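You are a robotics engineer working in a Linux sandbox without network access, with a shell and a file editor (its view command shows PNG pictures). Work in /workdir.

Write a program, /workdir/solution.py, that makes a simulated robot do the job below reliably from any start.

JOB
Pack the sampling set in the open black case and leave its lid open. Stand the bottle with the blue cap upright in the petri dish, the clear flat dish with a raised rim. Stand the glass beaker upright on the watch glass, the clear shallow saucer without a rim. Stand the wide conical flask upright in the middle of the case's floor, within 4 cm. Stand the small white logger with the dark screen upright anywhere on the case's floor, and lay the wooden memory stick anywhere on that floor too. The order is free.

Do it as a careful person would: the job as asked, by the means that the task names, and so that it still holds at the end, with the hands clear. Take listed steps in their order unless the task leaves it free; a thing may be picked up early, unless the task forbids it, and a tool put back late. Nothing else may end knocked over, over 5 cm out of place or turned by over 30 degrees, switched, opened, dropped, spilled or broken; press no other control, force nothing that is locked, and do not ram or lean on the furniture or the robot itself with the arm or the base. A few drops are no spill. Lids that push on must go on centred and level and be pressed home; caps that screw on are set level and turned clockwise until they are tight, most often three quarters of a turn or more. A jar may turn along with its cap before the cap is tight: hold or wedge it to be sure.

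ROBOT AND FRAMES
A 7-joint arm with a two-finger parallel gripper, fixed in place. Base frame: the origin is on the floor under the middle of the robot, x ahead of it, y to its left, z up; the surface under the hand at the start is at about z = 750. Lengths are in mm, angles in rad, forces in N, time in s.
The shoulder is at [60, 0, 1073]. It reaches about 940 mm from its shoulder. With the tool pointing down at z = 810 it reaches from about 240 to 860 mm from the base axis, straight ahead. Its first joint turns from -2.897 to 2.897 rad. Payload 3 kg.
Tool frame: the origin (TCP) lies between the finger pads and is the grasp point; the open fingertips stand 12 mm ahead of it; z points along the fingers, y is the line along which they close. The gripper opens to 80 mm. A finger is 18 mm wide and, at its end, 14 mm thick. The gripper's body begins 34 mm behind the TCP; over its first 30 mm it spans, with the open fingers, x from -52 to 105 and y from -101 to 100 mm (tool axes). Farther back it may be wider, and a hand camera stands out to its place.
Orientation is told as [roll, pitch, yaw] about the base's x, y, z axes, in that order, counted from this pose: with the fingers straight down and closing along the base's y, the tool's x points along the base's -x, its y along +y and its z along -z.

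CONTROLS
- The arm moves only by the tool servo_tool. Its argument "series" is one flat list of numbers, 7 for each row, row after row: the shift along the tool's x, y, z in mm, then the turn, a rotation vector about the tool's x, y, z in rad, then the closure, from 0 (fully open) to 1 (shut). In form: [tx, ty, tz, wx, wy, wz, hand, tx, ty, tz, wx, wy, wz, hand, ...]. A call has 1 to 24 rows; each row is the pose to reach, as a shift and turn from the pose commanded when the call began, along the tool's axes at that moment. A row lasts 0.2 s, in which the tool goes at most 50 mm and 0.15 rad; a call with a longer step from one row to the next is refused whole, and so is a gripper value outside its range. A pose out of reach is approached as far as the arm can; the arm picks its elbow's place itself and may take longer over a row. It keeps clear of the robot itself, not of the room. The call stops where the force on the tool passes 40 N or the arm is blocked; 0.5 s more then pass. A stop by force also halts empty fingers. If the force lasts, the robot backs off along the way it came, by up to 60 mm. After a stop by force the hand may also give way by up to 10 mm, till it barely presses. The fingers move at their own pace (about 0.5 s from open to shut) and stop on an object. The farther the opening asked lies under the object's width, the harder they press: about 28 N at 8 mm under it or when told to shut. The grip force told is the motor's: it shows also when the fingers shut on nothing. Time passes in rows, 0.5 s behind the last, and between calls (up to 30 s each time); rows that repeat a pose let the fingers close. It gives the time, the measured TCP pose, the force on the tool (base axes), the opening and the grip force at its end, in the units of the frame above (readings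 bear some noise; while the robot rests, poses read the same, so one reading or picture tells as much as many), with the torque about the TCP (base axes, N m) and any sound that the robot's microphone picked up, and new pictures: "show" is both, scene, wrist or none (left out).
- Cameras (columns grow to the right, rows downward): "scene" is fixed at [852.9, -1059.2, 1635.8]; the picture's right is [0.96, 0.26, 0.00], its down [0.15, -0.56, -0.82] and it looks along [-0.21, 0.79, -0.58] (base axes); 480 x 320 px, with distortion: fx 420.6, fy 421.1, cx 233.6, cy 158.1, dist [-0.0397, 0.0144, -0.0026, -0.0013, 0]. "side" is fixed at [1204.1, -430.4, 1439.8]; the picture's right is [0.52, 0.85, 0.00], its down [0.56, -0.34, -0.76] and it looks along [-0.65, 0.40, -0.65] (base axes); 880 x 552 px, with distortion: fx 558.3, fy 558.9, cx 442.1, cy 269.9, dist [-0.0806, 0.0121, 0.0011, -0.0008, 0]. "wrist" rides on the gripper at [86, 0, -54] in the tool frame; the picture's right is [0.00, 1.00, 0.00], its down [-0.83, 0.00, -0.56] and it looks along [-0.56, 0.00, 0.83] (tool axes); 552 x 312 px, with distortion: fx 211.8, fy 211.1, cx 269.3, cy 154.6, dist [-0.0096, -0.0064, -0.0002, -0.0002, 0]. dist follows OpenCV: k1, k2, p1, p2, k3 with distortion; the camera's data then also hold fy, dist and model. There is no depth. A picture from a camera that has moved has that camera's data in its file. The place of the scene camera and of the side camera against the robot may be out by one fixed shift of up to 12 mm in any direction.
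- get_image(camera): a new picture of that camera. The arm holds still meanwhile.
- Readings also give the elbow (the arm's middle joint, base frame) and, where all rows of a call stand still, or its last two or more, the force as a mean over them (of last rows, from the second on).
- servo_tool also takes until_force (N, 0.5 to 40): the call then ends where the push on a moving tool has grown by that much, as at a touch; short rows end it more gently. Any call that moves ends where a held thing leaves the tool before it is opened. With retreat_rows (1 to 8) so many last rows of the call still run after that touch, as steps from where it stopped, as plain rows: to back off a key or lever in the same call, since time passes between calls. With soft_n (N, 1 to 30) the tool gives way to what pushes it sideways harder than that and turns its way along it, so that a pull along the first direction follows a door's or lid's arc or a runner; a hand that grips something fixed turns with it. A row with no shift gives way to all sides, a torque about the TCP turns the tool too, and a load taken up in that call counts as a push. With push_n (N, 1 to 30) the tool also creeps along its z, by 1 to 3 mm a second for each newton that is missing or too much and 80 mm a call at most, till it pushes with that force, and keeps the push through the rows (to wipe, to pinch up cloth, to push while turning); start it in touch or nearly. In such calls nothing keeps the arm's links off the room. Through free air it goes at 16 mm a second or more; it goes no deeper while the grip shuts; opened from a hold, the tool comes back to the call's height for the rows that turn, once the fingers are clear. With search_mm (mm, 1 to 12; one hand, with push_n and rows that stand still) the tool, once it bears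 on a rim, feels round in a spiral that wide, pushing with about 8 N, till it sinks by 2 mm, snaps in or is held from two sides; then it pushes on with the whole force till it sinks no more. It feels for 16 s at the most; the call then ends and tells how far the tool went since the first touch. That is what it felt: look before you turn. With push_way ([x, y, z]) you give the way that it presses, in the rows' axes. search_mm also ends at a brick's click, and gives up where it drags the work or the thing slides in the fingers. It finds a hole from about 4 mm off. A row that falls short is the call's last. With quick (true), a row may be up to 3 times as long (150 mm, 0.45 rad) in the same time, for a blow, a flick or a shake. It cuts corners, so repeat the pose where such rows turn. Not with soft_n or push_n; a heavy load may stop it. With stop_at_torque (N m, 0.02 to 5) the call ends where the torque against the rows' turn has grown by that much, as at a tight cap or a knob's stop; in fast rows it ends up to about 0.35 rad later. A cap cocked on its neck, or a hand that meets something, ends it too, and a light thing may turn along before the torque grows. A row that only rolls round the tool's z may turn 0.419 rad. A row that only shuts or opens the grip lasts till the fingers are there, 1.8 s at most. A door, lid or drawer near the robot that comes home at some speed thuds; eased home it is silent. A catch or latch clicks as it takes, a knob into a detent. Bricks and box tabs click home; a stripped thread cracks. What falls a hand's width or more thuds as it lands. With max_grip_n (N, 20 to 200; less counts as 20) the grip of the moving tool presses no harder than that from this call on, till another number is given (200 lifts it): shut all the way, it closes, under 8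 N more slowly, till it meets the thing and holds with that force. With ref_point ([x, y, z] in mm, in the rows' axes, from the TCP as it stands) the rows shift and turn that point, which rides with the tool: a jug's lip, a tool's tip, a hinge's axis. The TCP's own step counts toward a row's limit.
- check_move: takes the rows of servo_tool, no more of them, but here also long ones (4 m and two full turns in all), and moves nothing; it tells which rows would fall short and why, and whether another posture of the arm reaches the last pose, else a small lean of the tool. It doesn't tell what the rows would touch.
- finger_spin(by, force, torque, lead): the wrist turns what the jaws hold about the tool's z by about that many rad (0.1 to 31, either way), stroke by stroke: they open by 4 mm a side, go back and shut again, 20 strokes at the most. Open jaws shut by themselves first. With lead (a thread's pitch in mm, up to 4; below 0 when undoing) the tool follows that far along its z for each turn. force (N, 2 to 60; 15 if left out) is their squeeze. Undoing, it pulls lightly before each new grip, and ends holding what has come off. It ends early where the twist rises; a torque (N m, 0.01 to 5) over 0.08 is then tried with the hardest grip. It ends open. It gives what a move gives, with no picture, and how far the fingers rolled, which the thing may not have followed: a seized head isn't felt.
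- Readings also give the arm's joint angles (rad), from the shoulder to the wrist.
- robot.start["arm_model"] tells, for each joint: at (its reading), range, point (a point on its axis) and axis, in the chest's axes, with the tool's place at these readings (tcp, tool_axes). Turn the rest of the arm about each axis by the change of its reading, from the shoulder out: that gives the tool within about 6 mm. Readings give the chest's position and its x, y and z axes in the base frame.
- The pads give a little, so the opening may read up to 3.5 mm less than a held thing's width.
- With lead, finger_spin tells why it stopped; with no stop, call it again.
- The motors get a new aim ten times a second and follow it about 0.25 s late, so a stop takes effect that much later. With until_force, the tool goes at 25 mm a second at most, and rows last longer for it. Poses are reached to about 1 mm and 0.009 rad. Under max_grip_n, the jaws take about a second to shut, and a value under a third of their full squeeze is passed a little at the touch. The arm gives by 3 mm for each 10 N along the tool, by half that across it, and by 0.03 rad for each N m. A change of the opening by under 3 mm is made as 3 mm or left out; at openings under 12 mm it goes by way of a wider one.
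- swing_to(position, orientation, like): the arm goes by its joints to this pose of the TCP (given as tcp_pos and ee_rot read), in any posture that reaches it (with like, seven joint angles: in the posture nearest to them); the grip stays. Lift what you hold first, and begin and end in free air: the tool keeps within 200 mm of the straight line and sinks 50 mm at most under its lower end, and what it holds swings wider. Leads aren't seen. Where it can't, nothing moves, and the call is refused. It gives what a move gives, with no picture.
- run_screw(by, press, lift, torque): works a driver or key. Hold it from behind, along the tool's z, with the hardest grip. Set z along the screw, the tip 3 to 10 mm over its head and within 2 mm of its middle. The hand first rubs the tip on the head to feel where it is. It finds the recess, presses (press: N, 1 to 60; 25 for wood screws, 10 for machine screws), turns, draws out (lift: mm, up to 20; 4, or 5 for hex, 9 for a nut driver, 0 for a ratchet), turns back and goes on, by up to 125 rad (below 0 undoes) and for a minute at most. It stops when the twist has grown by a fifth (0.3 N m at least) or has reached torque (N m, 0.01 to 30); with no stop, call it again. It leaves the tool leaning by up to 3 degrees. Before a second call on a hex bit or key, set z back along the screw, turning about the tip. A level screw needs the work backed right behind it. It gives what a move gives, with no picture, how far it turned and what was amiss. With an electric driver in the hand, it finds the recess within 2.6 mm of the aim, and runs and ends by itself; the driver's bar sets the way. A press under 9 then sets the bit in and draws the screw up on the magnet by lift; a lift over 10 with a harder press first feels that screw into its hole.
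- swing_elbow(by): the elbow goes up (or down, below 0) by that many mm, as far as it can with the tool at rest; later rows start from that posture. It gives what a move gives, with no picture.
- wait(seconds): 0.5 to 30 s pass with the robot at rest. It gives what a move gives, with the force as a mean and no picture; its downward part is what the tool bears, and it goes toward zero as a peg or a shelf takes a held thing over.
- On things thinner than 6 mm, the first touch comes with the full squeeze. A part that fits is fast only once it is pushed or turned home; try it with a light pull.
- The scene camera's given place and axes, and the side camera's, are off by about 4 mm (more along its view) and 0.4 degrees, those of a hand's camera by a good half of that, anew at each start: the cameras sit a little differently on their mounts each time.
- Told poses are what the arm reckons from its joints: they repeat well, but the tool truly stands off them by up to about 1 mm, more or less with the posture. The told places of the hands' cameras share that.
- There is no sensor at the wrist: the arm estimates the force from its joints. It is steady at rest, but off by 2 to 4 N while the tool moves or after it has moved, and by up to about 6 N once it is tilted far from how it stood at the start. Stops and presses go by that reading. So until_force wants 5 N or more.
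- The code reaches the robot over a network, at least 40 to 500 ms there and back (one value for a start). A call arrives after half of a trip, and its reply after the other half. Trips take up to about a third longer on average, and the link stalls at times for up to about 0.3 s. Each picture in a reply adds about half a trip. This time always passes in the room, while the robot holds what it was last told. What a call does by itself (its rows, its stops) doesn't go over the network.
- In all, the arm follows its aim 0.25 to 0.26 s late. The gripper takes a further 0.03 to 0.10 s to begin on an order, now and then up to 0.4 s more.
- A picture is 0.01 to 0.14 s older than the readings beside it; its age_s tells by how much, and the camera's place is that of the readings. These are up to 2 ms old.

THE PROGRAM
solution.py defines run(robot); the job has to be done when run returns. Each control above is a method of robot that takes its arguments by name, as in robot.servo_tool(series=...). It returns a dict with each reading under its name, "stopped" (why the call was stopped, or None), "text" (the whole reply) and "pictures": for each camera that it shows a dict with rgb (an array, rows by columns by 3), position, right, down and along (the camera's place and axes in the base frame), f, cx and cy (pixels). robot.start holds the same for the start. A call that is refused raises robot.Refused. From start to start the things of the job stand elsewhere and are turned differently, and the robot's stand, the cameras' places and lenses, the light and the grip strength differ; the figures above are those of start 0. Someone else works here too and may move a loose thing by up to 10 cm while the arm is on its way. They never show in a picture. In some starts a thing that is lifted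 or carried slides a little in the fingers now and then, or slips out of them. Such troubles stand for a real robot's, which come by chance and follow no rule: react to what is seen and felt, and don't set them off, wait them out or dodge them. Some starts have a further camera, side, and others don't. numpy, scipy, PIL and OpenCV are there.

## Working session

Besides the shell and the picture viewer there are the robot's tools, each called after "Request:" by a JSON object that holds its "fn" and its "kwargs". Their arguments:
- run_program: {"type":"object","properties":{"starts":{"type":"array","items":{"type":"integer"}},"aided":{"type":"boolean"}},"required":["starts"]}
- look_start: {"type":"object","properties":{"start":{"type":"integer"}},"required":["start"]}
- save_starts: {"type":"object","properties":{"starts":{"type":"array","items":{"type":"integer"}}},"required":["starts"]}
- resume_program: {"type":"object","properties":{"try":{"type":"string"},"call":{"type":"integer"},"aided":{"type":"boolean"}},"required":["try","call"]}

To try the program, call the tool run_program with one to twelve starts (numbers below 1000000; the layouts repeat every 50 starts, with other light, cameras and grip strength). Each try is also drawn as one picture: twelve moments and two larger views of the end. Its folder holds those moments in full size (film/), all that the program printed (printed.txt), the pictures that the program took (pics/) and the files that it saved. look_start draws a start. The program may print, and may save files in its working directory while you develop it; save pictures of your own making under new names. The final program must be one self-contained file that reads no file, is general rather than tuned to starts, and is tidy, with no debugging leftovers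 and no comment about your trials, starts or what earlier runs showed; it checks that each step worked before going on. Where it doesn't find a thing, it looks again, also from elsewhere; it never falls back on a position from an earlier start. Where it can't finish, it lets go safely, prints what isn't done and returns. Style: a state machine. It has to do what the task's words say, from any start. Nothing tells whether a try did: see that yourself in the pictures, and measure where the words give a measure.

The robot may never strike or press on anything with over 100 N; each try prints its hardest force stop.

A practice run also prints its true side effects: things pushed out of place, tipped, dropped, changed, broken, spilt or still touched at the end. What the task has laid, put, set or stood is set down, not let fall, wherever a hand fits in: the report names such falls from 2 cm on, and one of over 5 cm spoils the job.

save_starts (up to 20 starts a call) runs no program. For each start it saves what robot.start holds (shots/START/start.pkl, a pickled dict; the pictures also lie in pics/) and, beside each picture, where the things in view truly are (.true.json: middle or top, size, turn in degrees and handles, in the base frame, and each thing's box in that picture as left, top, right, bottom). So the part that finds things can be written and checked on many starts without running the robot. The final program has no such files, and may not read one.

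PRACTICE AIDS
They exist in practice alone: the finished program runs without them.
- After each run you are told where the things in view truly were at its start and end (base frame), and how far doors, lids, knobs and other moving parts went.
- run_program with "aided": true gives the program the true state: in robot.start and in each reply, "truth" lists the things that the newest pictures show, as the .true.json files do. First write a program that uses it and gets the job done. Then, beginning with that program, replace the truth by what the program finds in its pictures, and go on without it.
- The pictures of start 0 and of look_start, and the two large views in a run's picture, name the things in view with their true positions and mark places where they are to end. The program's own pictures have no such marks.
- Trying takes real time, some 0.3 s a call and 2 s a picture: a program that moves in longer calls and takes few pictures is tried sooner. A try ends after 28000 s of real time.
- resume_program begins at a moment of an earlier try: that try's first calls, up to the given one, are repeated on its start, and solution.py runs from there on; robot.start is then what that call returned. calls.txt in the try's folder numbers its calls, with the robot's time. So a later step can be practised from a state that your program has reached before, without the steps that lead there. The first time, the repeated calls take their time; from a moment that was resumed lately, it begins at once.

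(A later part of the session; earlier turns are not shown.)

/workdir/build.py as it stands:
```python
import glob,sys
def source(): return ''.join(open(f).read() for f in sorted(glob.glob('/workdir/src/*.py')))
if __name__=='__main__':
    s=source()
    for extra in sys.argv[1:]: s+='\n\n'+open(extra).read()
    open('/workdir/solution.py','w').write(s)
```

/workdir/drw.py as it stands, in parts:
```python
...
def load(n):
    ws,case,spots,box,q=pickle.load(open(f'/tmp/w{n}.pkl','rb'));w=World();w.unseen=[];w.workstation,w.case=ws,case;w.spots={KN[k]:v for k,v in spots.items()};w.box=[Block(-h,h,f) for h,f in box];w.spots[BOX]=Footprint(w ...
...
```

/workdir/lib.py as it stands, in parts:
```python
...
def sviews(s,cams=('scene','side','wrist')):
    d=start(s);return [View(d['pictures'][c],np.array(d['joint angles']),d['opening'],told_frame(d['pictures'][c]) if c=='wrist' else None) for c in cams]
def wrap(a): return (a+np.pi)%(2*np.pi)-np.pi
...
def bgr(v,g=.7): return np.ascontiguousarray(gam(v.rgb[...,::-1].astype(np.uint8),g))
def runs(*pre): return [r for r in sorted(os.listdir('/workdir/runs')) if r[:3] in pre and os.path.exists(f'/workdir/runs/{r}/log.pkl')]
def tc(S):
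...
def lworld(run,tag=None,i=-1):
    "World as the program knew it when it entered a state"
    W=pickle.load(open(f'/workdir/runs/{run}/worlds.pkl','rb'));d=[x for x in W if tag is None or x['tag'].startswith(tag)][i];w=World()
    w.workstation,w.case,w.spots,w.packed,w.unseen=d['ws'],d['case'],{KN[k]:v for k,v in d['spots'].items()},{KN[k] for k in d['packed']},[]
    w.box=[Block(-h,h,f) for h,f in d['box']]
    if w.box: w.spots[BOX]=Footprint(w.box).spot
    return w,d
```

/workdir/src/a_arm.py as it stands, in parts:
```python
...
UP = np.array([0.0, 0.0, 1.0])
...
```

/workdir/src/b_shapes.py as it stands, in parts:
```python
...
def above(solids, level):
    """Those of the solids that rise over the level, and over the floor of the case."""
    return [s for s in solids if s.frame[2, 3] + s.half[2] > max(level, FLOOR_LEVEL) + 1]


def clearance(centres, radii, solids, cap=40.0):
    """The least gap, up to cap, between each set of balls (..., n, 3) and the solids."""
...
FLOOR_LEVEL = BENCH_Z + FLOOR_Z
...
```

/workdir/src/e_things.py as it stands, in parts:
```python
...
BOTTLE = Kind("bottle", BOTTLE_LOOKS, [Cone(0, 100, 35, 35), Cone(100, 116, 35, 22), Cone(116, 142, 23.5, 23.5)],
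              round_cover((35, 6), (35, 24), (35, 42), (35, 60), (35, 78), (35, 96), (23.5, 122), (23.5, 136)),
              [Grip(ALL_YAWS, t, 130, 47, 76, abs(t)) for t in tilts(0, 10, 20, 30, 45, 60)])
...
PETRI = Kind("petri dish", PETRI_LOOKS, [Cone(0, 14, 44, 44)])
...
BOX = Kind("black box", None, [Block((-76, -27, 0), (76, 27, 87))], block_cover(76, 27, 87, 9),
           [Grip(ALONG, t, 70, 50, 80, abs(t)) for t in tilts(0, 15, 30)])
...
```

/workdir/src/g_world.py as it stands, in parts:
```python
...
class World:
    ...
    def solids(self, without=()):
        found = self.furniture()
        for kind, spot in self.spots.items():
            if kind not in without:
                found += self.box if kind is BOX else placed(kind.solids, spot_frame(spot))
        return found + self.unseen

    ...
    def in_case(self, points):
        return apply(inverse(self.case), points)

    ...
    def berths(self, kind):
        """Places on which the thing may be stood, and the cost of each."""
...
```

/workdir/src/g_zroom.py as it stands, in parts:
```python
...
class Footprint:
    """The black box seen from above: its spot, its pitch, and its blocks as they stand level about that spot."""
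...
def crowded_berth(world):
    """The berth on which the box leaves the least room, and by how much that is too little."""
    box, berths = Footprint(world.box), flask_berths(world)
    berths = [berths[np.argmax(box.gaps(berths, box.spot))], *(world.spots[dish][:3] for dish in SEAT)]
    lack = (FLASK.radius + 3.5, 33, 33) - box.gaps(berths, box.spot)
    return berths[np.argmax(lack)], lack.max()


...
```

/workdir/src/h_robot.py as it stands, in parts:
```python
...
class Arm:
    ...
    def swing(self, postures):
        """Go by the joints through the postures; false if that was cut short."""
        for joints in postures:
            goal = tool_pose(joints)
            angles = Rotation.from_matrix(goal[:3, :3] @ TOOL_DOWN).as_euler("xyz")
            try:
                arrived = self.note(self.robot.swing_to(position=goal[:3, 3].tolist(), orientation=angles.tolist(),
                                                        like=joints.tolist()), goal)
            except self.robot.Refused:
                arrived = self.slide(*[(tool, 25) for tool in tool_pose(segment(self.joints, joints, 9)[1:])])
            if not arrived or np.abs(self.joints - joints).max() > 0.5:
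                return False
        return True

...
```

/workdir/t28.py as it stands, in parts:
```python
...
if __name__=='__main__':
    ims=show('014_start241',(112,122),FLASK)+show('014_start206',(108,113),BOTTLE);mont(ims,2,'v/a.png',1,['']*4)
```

```bash
cd /workdir && grep -A7 '^grasp stick' runs/025_start256/log.txt | cut -c1-220 | head -18; grep -E 'plan ' runs/025_start256/log.txt | uniq -c | head -20;  python dbg.py 025_start256 'choose logger' bottle 0; grep -A12 '^shift box' runs/025_start218/log.txt | cut -c1-200
```

```text
grasp stick
    40 servo 79 [648.2, 590.1, 867.6] [1.2, -1.3, 1.3] 77.5 0.1 stopped in row 7: the force on the tool changed by as much as was asked; the commanded pose now lies 
release stick
    41 servo 81 [621.5, 592.2, 925.9] [-0.9, -0.4, -1.1] 77.8 0.1  
relocate stick
    42 swing 84 [754.6, 385.1, 1061.0] [1.0, -1.0, 1.4] 77.8 0.1  
    43 swing 86 [551.5, 574.6, 1045.3] [-0.4, -0.9, 0.0] 77.8 0.1  
    44 pic [650.0, 590.0, 851.0] [846.0, 856.0] 174.0 0
--
grasp stick
    51 servo 100 [648.5, 590.1, 867.6] [-0.6, -3.3, 1.1] 77.5 0.1 stopped in row 7: the force on the tool changed by as much as was asked; the commanded pose now lies 
release stick
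    52 servo 102 [621.5, 593.1, 927.5] [0.5, -0.9, 0.1] 77.8 0.0  
relocate stick
    53 swing 105 [755.3, 384.4, 1061.5] [1.9, -1.1, 0.7] 77.8 0.0  
    54 swing 107 [547.9, 576.7, 1044.5] [0.3, -1.1, -0.7] 77.8 0.1  
    55 pic [650.0, 590.0, 851.0] [846.0, 856.0] 174.0 0
--
      1   plan wooden memory stick w21 tilt36 n2 8s
      1   plan wooden memory stick w64 tilt24 n3 2s
      1   plan wooden memory stick w64 tilt24 n1 2s
      2   plan wooden memory stick w64 tilt24 n1 1s
      1   plan wooden memory stick None 0s
      1   plan logger w28 tilt30 n1 2s
      1   plan wooden memory stick w21 tilt-12 n2 5s
      1   plan beaker w69 tilt-15 n3 2s
      1   plan bottle None 2s
      1   plan bottle None 3s
      7   plan bottle None 2s
      1   plan bottle None 1s
      1   plan bottle None 2s
      1   plan flask w35 tilt15 n2 2s
      1   plan bottle None 2s
      1   plan bottle None 1s
      3   plan bottle None 2s
     11   plan bottle None 1s
      1   plan bottle None 2s
      4   plan bottle None 1s
{'bottle': array([470.15, 118.16, 750.  ,   0.  ]), 'beaker': array([407.72, 226.68, 750.  ,   0.  ]), 'flask': array([ 364.58, -107.67,  750.  ,    0.  ]), 'logger': array([627.29, -29.43, 754.  ,  -2.34]), 'wooden memory stick': array([649.7 , 590.56, 846.  ,   3.05]), 'white memory stick': array([474.14, 618.79, 846.  ,   0.35]), 'black box': array([787.9 , 213.32, 774.28,  -1.6 ]), 'watch glass': array([752.71, -71.6 , 754.  ,   0.  ]), 'petri dish': array([795.61, 103.53, 754.  ,   0.  ])}
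w47/76 t-60: hand 21 post 20 entries 40 | ways 0 entries 0
w47/76 t-45: hand 21 post 19 entries 40 | ways 0 entries 0
w47/76 t-30: hand 24 post 23 entries 40 | ways 0 entries 0
w47/76 t-20: hand 24 post 22 entries 40 | ways 0 entries 0
w47/76 t-10: hand 24 post 22 entries 40 | ways 0 entries 0
w47/76 t0: hand 24 post 22 entries 40 | ways 0 entries 0
w47/76 t10: hand 24 post 23 entries 40 | ways 0 entries 0
w47/76 t20: hand 24 post 24 entries 40 | ways 0 entries 0
w47/76 t30: hand 24 post 24 entries 40 | ways 0 entries 0
w47/76 t45: hand 24 post 23 entries 40 | ways 0 entries 0
w47/76 t60: hand 24 post 23 entries 40 | ways 0 entries 0
shift box
    26 servo 62 [694.6, 164.6, 828.2] [-1.7, -0.5, -0.7] 48.5 5.0  
  MOVED small black box [755. 204. 825.] [693. 164. 803.] 90
  MOVED black box lid [767. 204. 826.] [705. 166. 803.] 90
    27 servo 65 [760.4, 166.5, 827.6] [-1.0, 1.0, -0.7] 48.5 5.8  
  MOVED watch glass [741. 277. 759.] [745. 283. 759.] 0
  MOVED small black box [693. 164. 803.] [759. 167. 802.] 90
  MOVED black box lid [705. 166. 803.] [770. 168. 803.] 90
    28 servo 68 [760.6, 167.1, 822.1] [-1.3, -1.3, 1.4] 48.5 4.9 stopped in row 9: the force on the tool changed by as much as was asked; the commanded pose now lies 
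  MOVED small black box [759. 167. 802.] [759. 167. 797.] 90
  MOVED black box lid [770. 168. 803.] [771. 168. 797.] 90
recover box
    29 servo 69 [760.6, 167.1, 822.1] [-1.1, -1.2, 1.0] 80.0 0.1  
```

View /workdir/runs/025_start256/film.png

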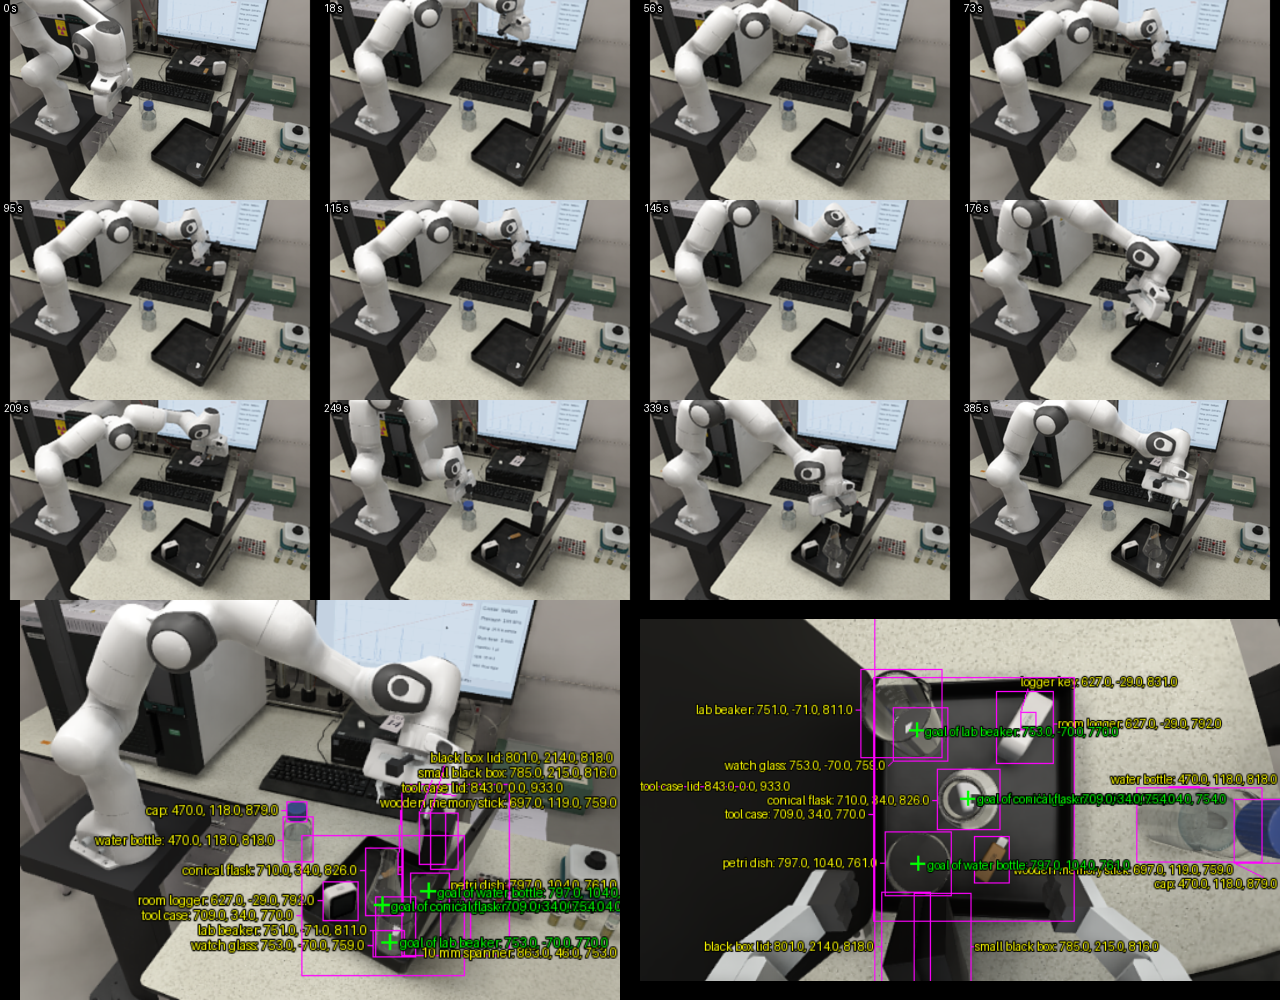

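```bash
cd /workdir && cat > t47.py <<'E'
from lib import *
for run in ('025_start256','014_start206'):
    w,d=lworld(run,'choose logger',0);b=Footprint(w.box);print('petri in case',w.in_case([w.spots[PETRI][:3]]),'box',w.in_case([w.spots[BOX][:3]]),np.degrees(b.pitch),crowded_berth(w)[1])
    pts,c=w.berths(BOTTLE);bes=above(w.solids([BOTTLE,PETRI]),FLOOR_LEVEL);o=[]
    for p,k in zip(pts,c):
        g=[clearance((p+BOTTLE.cover[:,:3])[None],BOTTLE.cover[:,3],[s])[0] for s in bes]
        up=min(clearance((p+BOTTLE.cover[:,:3]+z*UP)[None],BOTTLE.cover[:,3],bes)[0] for z in (9,18,36,54,72,90))
        o.append((round(min(g),1),round(up,1),int(np.argmin(g)),w.in_case([p])[0,:2].round(1).tolist(),round(k,1)))
    for x in sorted(o)[-4:]: print(x)
    print(len(bes))
A=[]
for r in runs('025'):
    L=pickle.load(open(f'runs/{r}/log.pkl','rb'))
    for a,b in zip(L,L[1:]):
        if b[0]=='swing_to' and a[0]=='swing_to' and not b[2]['stopped']:
            A.append((np.linalg.norm(np.subtract(a[2]['tcp_pos'],b[2]['tcp_pos'])),np.abs(np.subtract(a[2]['joint angles'],b[2]['joint angles'])).max(),b[2]['time']-a[2]['time']))
A=np.array(A)
for lo,hi in ((0,.1),(.1,.2),(.2,.35),(.35,.5),(.5,.8),(.8,1.2),(1.2,2)):
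    m=(A[:,1]>=lo)&(A[:,1]<hi);print(lo,hi,m.sum(),A[m].mean(0),A[m,2].min(initial=9))
E
python t47.py
```

```text
petri in case [[-89.68  66.39   4.  ]] box [[-194.2    31.88   24.28]] -20.658226038602326 -0.5524526027278114
(np.float64(-3.1), np.float64(-5.9), 30, [-84.7, 63.0], np.float64(6.0))
(np.float64(-3.0), np.float64(-5.2), 30, [-85.7, 70.9], np.float64(6.0))
(np.float64(-2.6), np.float64(-4.4), 30, [-83.7, 65.7], np.float64(6.0))
(np.float64(-2.6), np.float64(-4.2), 30, [-84.1, 68.6], np.float64(6.0))
33
petri in case [[-89.99  66.32   4.  ]] box [[-196.77   33.55   20.02]] -20.589402503997107 -2.3632795978631407
(np.float64(-5.8), np.float64(-5.8), 30, [-85.0, 62.9], np.float64(6.0))
(np.float64(-5.1), np.float64(-5.1), 30, [-86.0, 70.8], np.float64(6.0))
(np.float64(-4.3), np.float64(-4.3), 30, [-84.0, 65.6], np.float64(6.0))
(np.float64(-4.1), np.float64(-4.1), 30, [-84.4, 68.5], np.float64(6.0))
33
0 0.1 0 [nan nan nan] 9.0
0.1 0.2 9 [87.57  0.16  1.4 ] 1.0999999999999943
0.2 0.35 47 [121.31   0.27   1.5 ] 1.0999999999999943
0.35 0.5 56 [212.62   0.43   1.77] 1.299999999999983
0.5 0.8 63 [262.28   0.64   1.95] 1.5
0.8 1.2 41 [222.84   0.98   2.28] 1.8000000000000114
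1.2 2 58 [188.77   1.55   3.  ] 2.5/workdir/t47.py:19: RuntimeWarning: Mean of empty slice.
  m=(A[:,1]>=lo)&(A[:,1]<hi);print(lo,hi,m.sum(),A[m].mean(0),A[m,2].min(initial=9))
numpy/_core/_methods.py:136: RuntimeWarning: invalid value encountered in divide
  ret = um.true_divide(
```

```bash
cd /workdir && cat src/d_looks.py; sed -n '/^class Match/,/^def camera_mount/p' src/c_view.py
```

```text
# ---------------------------------------------------------------- how the things look

def body(corners, count=48):
    return lambda frame, eye: outline(apply(frame, corners), eye, count)


def hoop(radius, z, count=48):
    return lambda frame, eye: ring_edges(frame, radius, z, count)


def front(corners, count=32):
    """The outline of a face that shows only from the frame's -y."""
    def edges(frame, eye):
        facing = unit(frame[:3, 3] - eye) @ frame[:3, 1] > 0.25
        return outline(apply(frame, corners), eye, count) if facing else np.zeros((3, 0, 3))
    return edges


def patch_clue(layer, low, high, z, radius):
    """Where a patch of that radius, z over the ground, is high in one of the view's layers."""
    def clue(view, chart, ground, solids):
        flat, seen = chart.lay(view, np.clip((getattr(view, layer) - low) / (high - low), 0, 1), ground + z, solids)
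        sigma = radius / 2 / chart.cell
        return blur(flat, sigma) - 0.6 * blur(flat, 3 * sigma), seen
    return clue


def ring_clue(radius, z, contrast, scale):
    """Where a ring of that radius, z over the ground, stands out by some contrast across it."""
    def clue(view, chart, ground, solids):
        fine = chart.cell * view.focal[0] / max(view.eye[2] - np.median(ground) - z, 60)
        flat, seen = chart.lay(view, blur(view.tone, 0.45 * fine + 0.1), ground + z, solids)
        seen = cv2.erode(seen, np.ones((5, 5)))
        bands = [chart.shifts(flat, ring(radius + step, 0, 32)) for step in (-4, 0, 4)]
        masks = chart.shifts(seen, ring(radius, 0, 32))
        total = sum(np.clip(contrast(*band) / scale, 0, 1) * mask for *band, mask in zip(*bands, masks))
        return blur(total / (sum(masks) + 4), 0.7), sum(masks) / 32
    return clue


class Looks:
    """Clues to where a thing may be, the turns worth trying, the least fit, and its parts: edges, layer and response."""

    def __init__(self, clues, turns, least, *parts):
        self.clues, self.least, self.parts = clues, least, parts
        self.yaws = np.arange(turns) * 2 * np.pi / turns
        self.freedom = LEVEL if turns > 1 else SLIDE

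    def matcher(self, solids=()):
        return lambda view, frame, reach: [
            Match(view, shape(frame, view.eye), getattr(view, layer), response, reach, solids)
            for shape, layer, response in self.parts]

    def refit(self, frame, views, solids=(), reaches=(5, 3)):
        return fit(frame, views, self.matcher(solids), self.freedom, reaches)

    def search(self, views, chart, ground, allowed, solids=(), count=9):
        """The frame on the ground's allowed cells that fits the views best, and how well."""
        clues = [clue(view, chart, ground, solids) for clue in self.clues for view in views]
        score = sum(value * seen for value, seen in clues) / (sum(seen for _, seen in clues) + 0.5)
        solids = [s for s in solids if any(s.hides(v.eye, chart.points(ground + 9)[::8, ::8]).any() for v in views)]
        fits = [self.refit(flat_pose(*chart.xy[at], ground[at], yaw), views, solids, (5, 3) if len(self.yaws) == 1 else (9, 6))
                for at, _ in chart.peaks(score * allowed, count, 18) for yaw in self.yaws]
        fits = [self.refit(frame, views, solids) for _, frame in distinct([f[::-1] for f in fits], 3, 0.1, 3)]
        return max(fits, key=lambda f: f[1])


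def lathe(*rings):
    return np.vstack([ring(radius, z) for radius, z in rings])


def upright_slab(half_x, half_z, radius, z, *ys):
    return rounded(half_x, half_z, radius, *ys)[:, [0, 2, 1]] + z * UP


def spout_yaw(frame, views):
    """The way in which the beaker's rim bulges."""
    score, steps = np.zeros(72), np.arange(72)
    for view in views:
        circles = np.array([apply(frame, ring(radius, 94, 72)) for radius in np.arange(28, 45, 0.5)])
        tone = view.read(blur(view.tone, 0.6), view.project(circles))
        lines = ridge(tone[:-12], tone[6:-6], tone[12:]).clip(0) * view.sees(circles[16])
        rim = median_filter(lines[:11].argmax(0), 15, mode="wrap")
        for k, bulge in ((-2, 3), (-1, 6), (0, 8), (1, 6), (2, 3)):
            score += np.roll((lines[rim + bulge, steps] - lines[rim, steps]) / (lines.max(0) + 0.05), k)
    return yaw_of(frame) + np.radians(5 * np.argmax(score))


def lighter_inside(inner, middle, outer):
    return np.maximum(inner, middle) - outer


def unlike_inside(inner, middle, outer):
    return np.abs(inner - outer)


BOTTLE_LOOKS = Looks([patch_clue("blue", 0.15, 0.35, 135, 22)], 1, 0.55,
                     (body(lathe((23.3, 116), (23.3, 141.3))), "blue", step_down(0.2)),
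                     (body(lathe((34, 1), (35, 6), (35, 96)), 24), "tone", any_step(0.06)))
BEAKER_LOOKS = Looks([ring_clue(34.5, 94, ridge, 0.07)], 1, 0.55, (hoop(34.1, 93.3), "tone", line(0.08)),
                     (body(lathe((33.5, 0.5), (35.3, 88)), 24), "tone", any_step(0.06)))
FLASK_LOOKS = Looks([ring_clue(16.2, 143, ridge, 0.06), ring_clue(41.5, 3, unlike_inside, 0.05)], 1, 0.55,
                    (hoop(16.2, 143, 32), "tone", line(0.06)),
                    (body(lathe((41.5, 0), (41.2, 8.5), (19, 100)), 32), "tone", any_step(0.05)))
LOGGER_LOOKS = Looks([patch_clue("tone", 0.55, 0.8, 74, 14)], 12, 0.55,
                     (body(upright_slab(34, 37.3, 12, 38, -13.5, 13.5)), "tone", step_down(0.15)),
                     (front(upright_slab(30, 34, 9.5, 38, -14)), "tone", step_up(0.2)))
STICK_LOOKS = Looks([patch_clue("wood", 0.15, 0.35, 8, 12)], 12, 0.5,
                    (body(rounded(11, 26.3, 3, 1.5, 9.5) - (0, 6.3, 0), 40), "wood", step_down(0.2)),
                    (body(grid([-6, 6], [20, 32], [3, 7]), 10), "tone", step_down(0.15)))
WHITE_STICK_LOOKS = Looks([patch_clue("tone", 0.55, 0.8, 7, 10)], 12, 0.62,
                          (body(rounded(9.5, 16.5, 3, 1.5, 7) - (0, 6, 0), 36), "tone", step_down(0.2)),
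                          (body(grid([-6, 6], [10.5, 22.5], [2, 6]), 10), "tone", step_down(0.15)))
PETRI_LOOKS = Looks([ring_clue(44, 10, lighter_inside, 0.03)], 1, 0.35,
                    (body(lathe((44.3, 1.5), (44, 14))), "tone", step_down(0.03)), (hoop(43.5, 13), "tone", line(0.03)))
WATCH_GLASS_LOOKS = Looks([ring_clue(38.5, 11, lighter_inside, 0.03)], 1, 0.4, (hoop(40, 11.2), "tone", step_down(0.03)))
class Match:
    """For points on a model's edges, the pixels across each edge at which the picture shows it."""

    def __init__(self, view, edges, image, response, reach, solids=()):
        points, along, out = edges
        seen = view.sees(points + 0.5 * out, solids)
        points, along, out = points[seen], along[seen], out[seen]
        pixels = view.project(points)
        tangent = view.project(points + along) - pixels
        tangent /= np.linalg.norm(tangent, axis=1, keepdims=True) + 1e-9
        normal = tangent[:, ::-1] * (1, -1)
        normal *= np.where(((view.project(points + out) - pixels) * normal).sum(1) < 0, -1, 1)[:, None]
        steps = np.arange(-2 * reach - 6, 2 * reach + 7) / 2
        across = pixels[:, None] + steps[:, None] * normal[:, None]
        profile = np.mean([view.read(image, across + k * tangent[:, None]) for k in (-1.5, 0, 1.5)], 0)
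        strength = response(profile) * (view.read(view.free, across) > 0.99)
        strength = (strength * (1 - 0.4 * (steps / reach) ** 2))[:, 5:-5]
        rows, best = np.arange(len(points)), np.argmax(strength[:, 1:-1], 1) + 1
        left, top, right = (strength[rows, best + k] for k in (-1, 0, 1))
        shift = steps[5:-5][best] + 0.25 * np.clip((left - right) / np.minimum(left - 2 * top + right, -1e-6), -1, 1)
        self.view, self.points, self.normal = view, points, normal
        self.target = pixels + shift[:, None] * normal
        self.weight = np.clip(top, 0, 1) * (top >= np.maximum(left, right))

    def misses(self, change=np.eye(4)):
        """Pixels by which the points, once moved by the change, lie off what was seen."""
        return ((self.view.project(apply(change, self.points)) - self.target) * self.normal).sum(1)


def slid(profile, k):
    return np.roll(profile, -k, 1)


def step_up(scale):
    """Response to an edge where the image rises on the way out of the model."""
    return lambda p: (slid(p, 2) + slid(p, 3) - slid(p, -2) - slid(p, -3)) / (2 * scale)


def step_down(scale):
    return step_up(-scale)


def any_step(scale):
    return lambda p: np.abs(step_up(scale)(p))


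def ridge(inner, middle, outer):
    """By how much the middle is darker or lighter than both its sides."""
    return np.maximum(np.minimum(inner, outer) - middle, middle - np.maximum(inner, outer))


def line(scale):
    """Response to a thin line."""
    return lambda p: ridge(slid(p, -5), (slid(p, -1) + p + slid(p, 1)) / 3, slid(p, 5)) / scale


def robust_step(misses, weight, spreads, soft):
    """The parameter step that makes misses(step) small, with outliers played down."""
    spreads = np.asarray(spreads, float)
    base = misses(np.zeros(len(spreads)))
    jac = np.column_stack([(misses(1e-3 * row) - base) / 1e-3 for row in np.diag(spreads)])
    step = np.zeros(len(spreads))
    for k in range(6):
        w = weight / (1 + ((base + jac @ step) / (soft * (3 if k < 2 else 1))) ** 2)
        step = -np.linalg.solve(jac.T @ (jac * w[:, None]) + np.eye(len(step)), jac.T @ (w * base))
    return step * spreads


def nudge(frame, step):
    """The change that shifts a frame by step[:3] and turns it by step[3:], along and about its own axes."""
    return frame @ pose(from_rotvec(step[3:]), step[:3]) @ np.linalg.inv(frame)


LEVEL = (20, 20, 0, 0, 0, 0.2)
SLIDE = (20, 20, 0, 0, 0, 0)
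SHIFT = (20, 20, 20, 0, 0, 0)


def fit(frame, views, matcher, freedom, reaches):
    """Fit a model's frame to the views; also the share of its seen edge points that then agree."""
    free = np.flatnonzero(freedom)
    for reach in reaches:
        matches = [m for view in views for m in matcher(view, frame, reach)]
        weight = np.concatenate([m.weight for m in matches] + [[]])
        if weight.sum() < 3:
            return frame, 0.0

        def change(step):
            return nudge(frame, np.bincount(free, step, 6))

        def misses(step):
            return np.concatenate([m.misses(change(step)) for m in matches])

        step = robust_step(misses, weight, np.array(freedom)[free], max(0.6, reach / 5))
        agreed = (weight * (np.abs(misses(step)) < 1.2)).sum() / (len(weight) + 10)
        frame = change(step) @ frame
    return frame, float(agreed)


PAD_CORNER = (10.0, 8.73, -5.4)


def camera_mount(picture, joints, tool, opening):
```

```bash
cd /workdir && wc -l src/*.py
```

```text
   198 src/a_arm.py
   133 src/b_shapes.py
   324 src/c_view.py
    68 src/d_find.py
   118 src/d_looks.py
    85 src/d_more.py
   105 src/e_things.py
   179 src/f_plan.py
   200 src/g_world.py
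   147 src/g_zroom.py
    78 src/h_robot.py
   176 src/i_scout.py
   294 src/j_job.py
  2105 total
```

```bash
cd /workdir && cat src/j_job.py
```

```text
# ---------------------------------------------------------------- the job

MOST_SETBACKS = 6
FIRM_SQUEEZE, LIGHT_SQUEEZE = 11.0, 1.5


class Packer:
    """The job as a state machine: each state is a method that returns the next one, or None at the end."""

    def __init__(self, robot):
        self.arm, self.world = Arm(robot), World()
        self.scout = Scout(self.arm, self.world)
        self.setbacks, self.unreviewed, self.second_round = Counter(), set(), False
        self.kind = self.move = self.path = self.berth = self.box_home = None

    def run(self):
        state = self.survey
        while state:
            try:
                state = state()
            except Exception as error:
                print(f"The step '{state.__name__}' failed: {error!r}")
                state = self.finish if state == self.give_up else self.give_up

    def survey(self):
        """Find the furniture and the things to pack."""
        if not self.scout.find_furniture():
            return self.finish
        self.scout.find_vessels()
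        self.scout.find_small_things()
        self.world.unseen = []
        return self.inspect_case

    def inspect_case(self):
        """Find the dishes, and see whether the black box leaves room for the vessels."""
        self.arm.jaws(FULL_OPENING)
        self.scout.find_in_case()
        if not box_in_the_way(self.world) or self.setbacks[BOX] >= 2:
            return self.choose
        if not self.setbacks[BOX]:
            self.box_home = self.world.spots[BOX].copy()
        self.kind = BOX
        self.setbacks[BOX] += 1
        if not Footprint(self.world.box).on_side:
            return self.push_box
        self.move = plan_box_shift(self.world, self.box_home, self.arm.joints, self.arm.opening)
        return self.approach if self.move else self.choose

    def push_box(self):
        """Push the flat box a little off the middle with shut fingers."""
        arm, plan = self.arm, plan_box_push(self.world, self.box_home, self.arm.joints)
        if not plan:
            return self.choose
        swings, (over, _, before, pushed) = plan
        arm.jaws(0)
        if arm.swing(swings):
            if arm.slide((before, 6), until_force=8):
                arm.slide((pushed, 3), until_force=7)
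            arm.slide((before, 10), (over, 12))
        return self.inspect_case

    def choose(self):
        """Take up the first thing that is still to be packed and can be."""
        world, hand = self.world, (self.arm.joints, self.arm.opening)
        world.returning.clear()
        for kind in world.unpacked():
            self.kind = kind
            if self.setbacks[kind] > MOST_SETBACKS:
                continue
            if kind not in world.spots:
                return self.search
            if not world.has_berth(kind):
                continue
            if kind is BEAKER and not self.scout.spout_known:
                return self.examine
            self.move = plan_picking(world, kind, *hand) or plan_freeing(world, kind, *hand)
            if self.move:
                return self.approach
        return self.review

    def search(self):
        """Look all over for a thing that hasn't been found."""
        self.setbacks[self.kind] += 1 if self.scout.find_anywhere(self.kind) else MOST_SETBACKS + 1
        if self.world.in_place(self.kind):
            self.world.packed.add(self.kind)
        return self.choose

    def examine(self):
        """Find the beaker's spout, since the open fingers only fit beside it."""
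        return self.choose if self.scout.find_spout() else self.relocate

    def approach(self):
        """Bring the open hand before the thing, seeing on the way that it is still there."""
        arm, kind = self.arm, self.kind
        arm.jaws(max(arm.asked, self.move.grip.opening))
        demands = (0.2, 5) if self.setbacks[kind] else (0.3, 4)
        if not arm.swing(self.move.swings) or (kind is not BOX and not self.scout.confirm(kind, arm.view(), *demands)):
            return self.relocate
        arm.jaws(self.move.grip.opening)
        stance = stance_at(self.world.spots[kind], self.move.held)
        if arm.slide((backed_off(stance, 32), 5), until_force=8) and (kind is BOX or self.scout.shows(kind, arm.view(), 0.15, 6)):
            return self.grasp
        arm.slide((backed_off(stance, APPROACH), 12))
        return self.relocate

    def relocate(self):
        """Look for a thing that may not be where it was thought to be."""
        world, kind = self.world, self.kind
        if kind is BOX:
            return self.inspect_case
        self.setbacks[kind] += 1
        if not self.scout.find_again(kind, world.spots[kind]):
            del world.spots[kind]
        elif world.in_place(kind):
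            world.packed.add(kind)
        return self.choose

    def grasp(self):
        """Seat the thing in the hand and lift it with an eased grip, which won't flick it away should it slip."""
        arm, stance = self.arm, stance_at(self.world.spots[self.kind], self.move.held)
        arm.slide((stance, 5), until_force=7)
        if np.linalg.norm(arm.tool[:3, 3] - stance[:3]) < 3:
            arm.jaws(self.move.grip.width - FIRM_SQUEEZE)
            arm.jaws(max(arm.opening - LIGHT_SQUEEZE, 0))
            if self.holding() and arm.slide((shifted(stance, LIFT * UP), 8)) and self.holding():
                return self.try_hold
        return self.release

    def try_hold(self):
        """See how the lifted thing sits in the hand; if it has slid far, stand it down to take it anew."""
        if self.kind is not BOX and self.note_slide(self.arm.view()) > 8 and self.setbacks[self.kind] < MOST_SETBACKS - 2:
            self.touch_down(self.world.spots[self.kind][2] + self.move.held[2])
            return self.release
        return self.hoist if self.move.shift is None else self.shift

    def shift(self):
        """Take the thing a short way and stand it down again, or back where it was if that is blocked."""
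        (*track, low), lifted = self.move.shift, self.arm.stance
        self.arm.slide(*[(stance, 5) for stance in track], until_force=10)
        if not self.touch_down(low[2]) and self.holding():
            self.arm.slide((lifted, 5))
            self.touch_down(lifted[2] - LIFT)
        return self.release if self.holding() else self.recover

    def release(self):
        """Let go of a thing that isn't packed yet."""
        if self.holding():
            self.world.spots[self.kind][:2] = self.held_frame()[:2, 3]
        self.let_go()
        return self.relocate

    def hoist(self):
        """Raise the thing gently from among its neighbours."""
        self.arm.slide((plan_hoist(self.world, self.kind, self.move, self.arm.joints), 8))
        return self.carry if self.holding() else self.recover

    def carry(self):
        """Swing the thing over its berth."""
        plan = plan_placing(self.world, self.kind, self.move.held, self.move.grip, self.arm.joints)
        if not plan:
            return self.turn_back
        swings, self.path, self.berth = plan
        arrived = self.arm.swing(swings)
        if not self.holding():
            return self.recover
        return self.aim if arrived else self.retry

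    def aim(self):
        """See that the thing hasn't slid in the hand and that its dish is still below."""
        view, dish = self.arm.view(), DISH_FOR.get(self.kind)
        slid = self.note_slide(view)
        gone = dish and self.scout.finds_elsewhere(dish, [view], placed(self.kind.solids, self.held_frame()))
        return self.retry if slid or gone else self.set_down

    def set_down(self):
        """Lower the thing till it touches, and let go if that is on its berth."""
        arm, low = self.arm, self.path[SET_STEP]
        arm.slide(*[(stance, 5) for stance in self.path[1:4]], until_force=7)
        down = self.touch_down(low[2])
        if not self.holding():
            return self.recover
        if not down and not self.world.returning:
            self.note_slide(arm.view())
            if self.held_frame()[2, 3] > self.berth[2] + 8:
                arm.slide((self.path[0], 8))
                return self.retry
        self.world.spots[self.kind] = np.append(self.held_frame()[:2, 3], self.berth[2:])
        self.world.fallen.discard(self.kind)
        self.scout.evidence[self.kind] = []
        self.let_go()
        self.unreviewed = {*PACKING_ORDER, *SEAT}
        return self.check

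    def retry(self):
        """Go for the berth again with what is known now, unless that has failed too often."""
        self.setbacks[self.kind] += 1
        return self.turn_back if self.setbacks[self.kind] > MOST_SETBACKS + 3 * len(self.world.returning) else self.carry

    def turn_back(self):
        """Take a thing that can't be packed back to where it stood, or else stand it straight down."""
        if not self.world.returning:
            self.world.returning.add(self.kind)
            self.setbacks[self.kind] += 2
            return self.carry
        self.stand_down()
        return self.release

    def check(self):
        """See that the thing stands where it should."""
        if self.scout.confirm(self.kind, self.arm.view(), 0.25, 6) and self.world.in_place(self.kind):
            self.world.packed.add(self.kind)
            return self.choose
        return self.relocate

    def recover(self):
        """Look for a thing that has slipped out of the hand."""
        self.world.fallen.add(self.kind)
        below = Chart(self.held_frame()[:2, 3], 0, 1)
        self.world.spots[self.kind] = np.append(below.points(self.world.ground(below)), 0)
        self.arm.jaws(FULL_OPENING)
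        return self.relocate

    def review(self):
        """Look the case over from above, and see to any packed thing that doesn't show in its place."""
        world, scout = self.world, self.scout
        doubtful, dishes = self.unreviewed & world.packed, self.unreviewed & set(SEAT) & set(world.spots)
        self.arm.jaws(FULL_OPENING)
        views = []
        for views in scout.tour(world.case, CASE_STOPS, 2) if doubtful else ():
            doubtful = {kind for kind in doubtful if not any(scout.confirm(kind, view, 0.3, 4) for view in views[::-1])}
            if not doubtful:
                break
        for dish in dishes if views else ():
            scout.finds_elsewhere(dish, views)
        self.unreviewed = doubtful | {kind for kind in world.packed if not world.in_place(kind)}
        if not self.unreviewed:
            return self.finish if not world.unpacked() or self.second_round else self.start_over
        self.kind = self.unreviewed.pop()
        world.packed.remove(self.kind)
        return self.relocate

    def start_over(self):
        """Give whatever is still unpacked a few more goes, with a fresh look at its dish."""
        self.second_round = True
        for kind in self.world.unpacked():
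            self.setbacks[kind] = min(self.setbacks[kind], MOST_SETBACKS - 3)
        dishes = [dish for kind, dish in DISH_FOR.items() if kind in self.world.unpacked()]
        if dishes:
            self.scout.find_dishes_again(dishes)
        return self.choose

    def give_up(self):
        """Stand down whatever is held."""
        if self.move and self.holding():
            self.stand_down()
            self.let_go()
        return self.finish

    def finish(self):
        left = [kind.name for kind in self.world.unpacked()]
        print("Not done: " + ", ".join(left) if left else "All five things are packed.")

    def holding(self):
        arm = self.arm
        return arm.asked < arm.opening and arm.reading["finger_force"] > 5 and abs(arm.opening - self.move.grip.width) < 6

    def held_frame(self):
        return self.arm.aim @ inverse(stance_pose(self.move.held))

    def note_slide(self, view):
        """How far the picture shows the held thing to have slid, which is allowed for from here on."""
        frame = self.held_frame()
        slide = slide_in_hand(self.kind, frame, self.arm.aim, view)
        self.move = self.move._replace(held=shifted(self.move.held, -slide @ frame[:3, :3]))
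        return np.linalg.norm(slide)

    def touch_down(self, level):
        """Lower what is held till it meets its support; true if the hand is then as low as that level."""
        arm, height = self.arm, self.arm.aim[2, 3] - level
        arm.slide((moved(arm.aim, min(5 - height, 0) * UP), 3), (moved(arm.aim, -(height + 14) * UP), 1), until_force=5)
        return arm.tool[2, 3] < level + 8

    def stand_down(self):
        self.arm.slide((moved(self.arm.aim, (BENCH_Z - 40 - self.held_frame()[2, 3]) * UP), 4), until_force=7)

    def let_go(self):
        self.arm.jaws(self.move.grip.opening)
        self.arm.slide((backed_off(self.arm.stance, APPROACH), 12))


def run(robot):
    Packer(robot).run()
```

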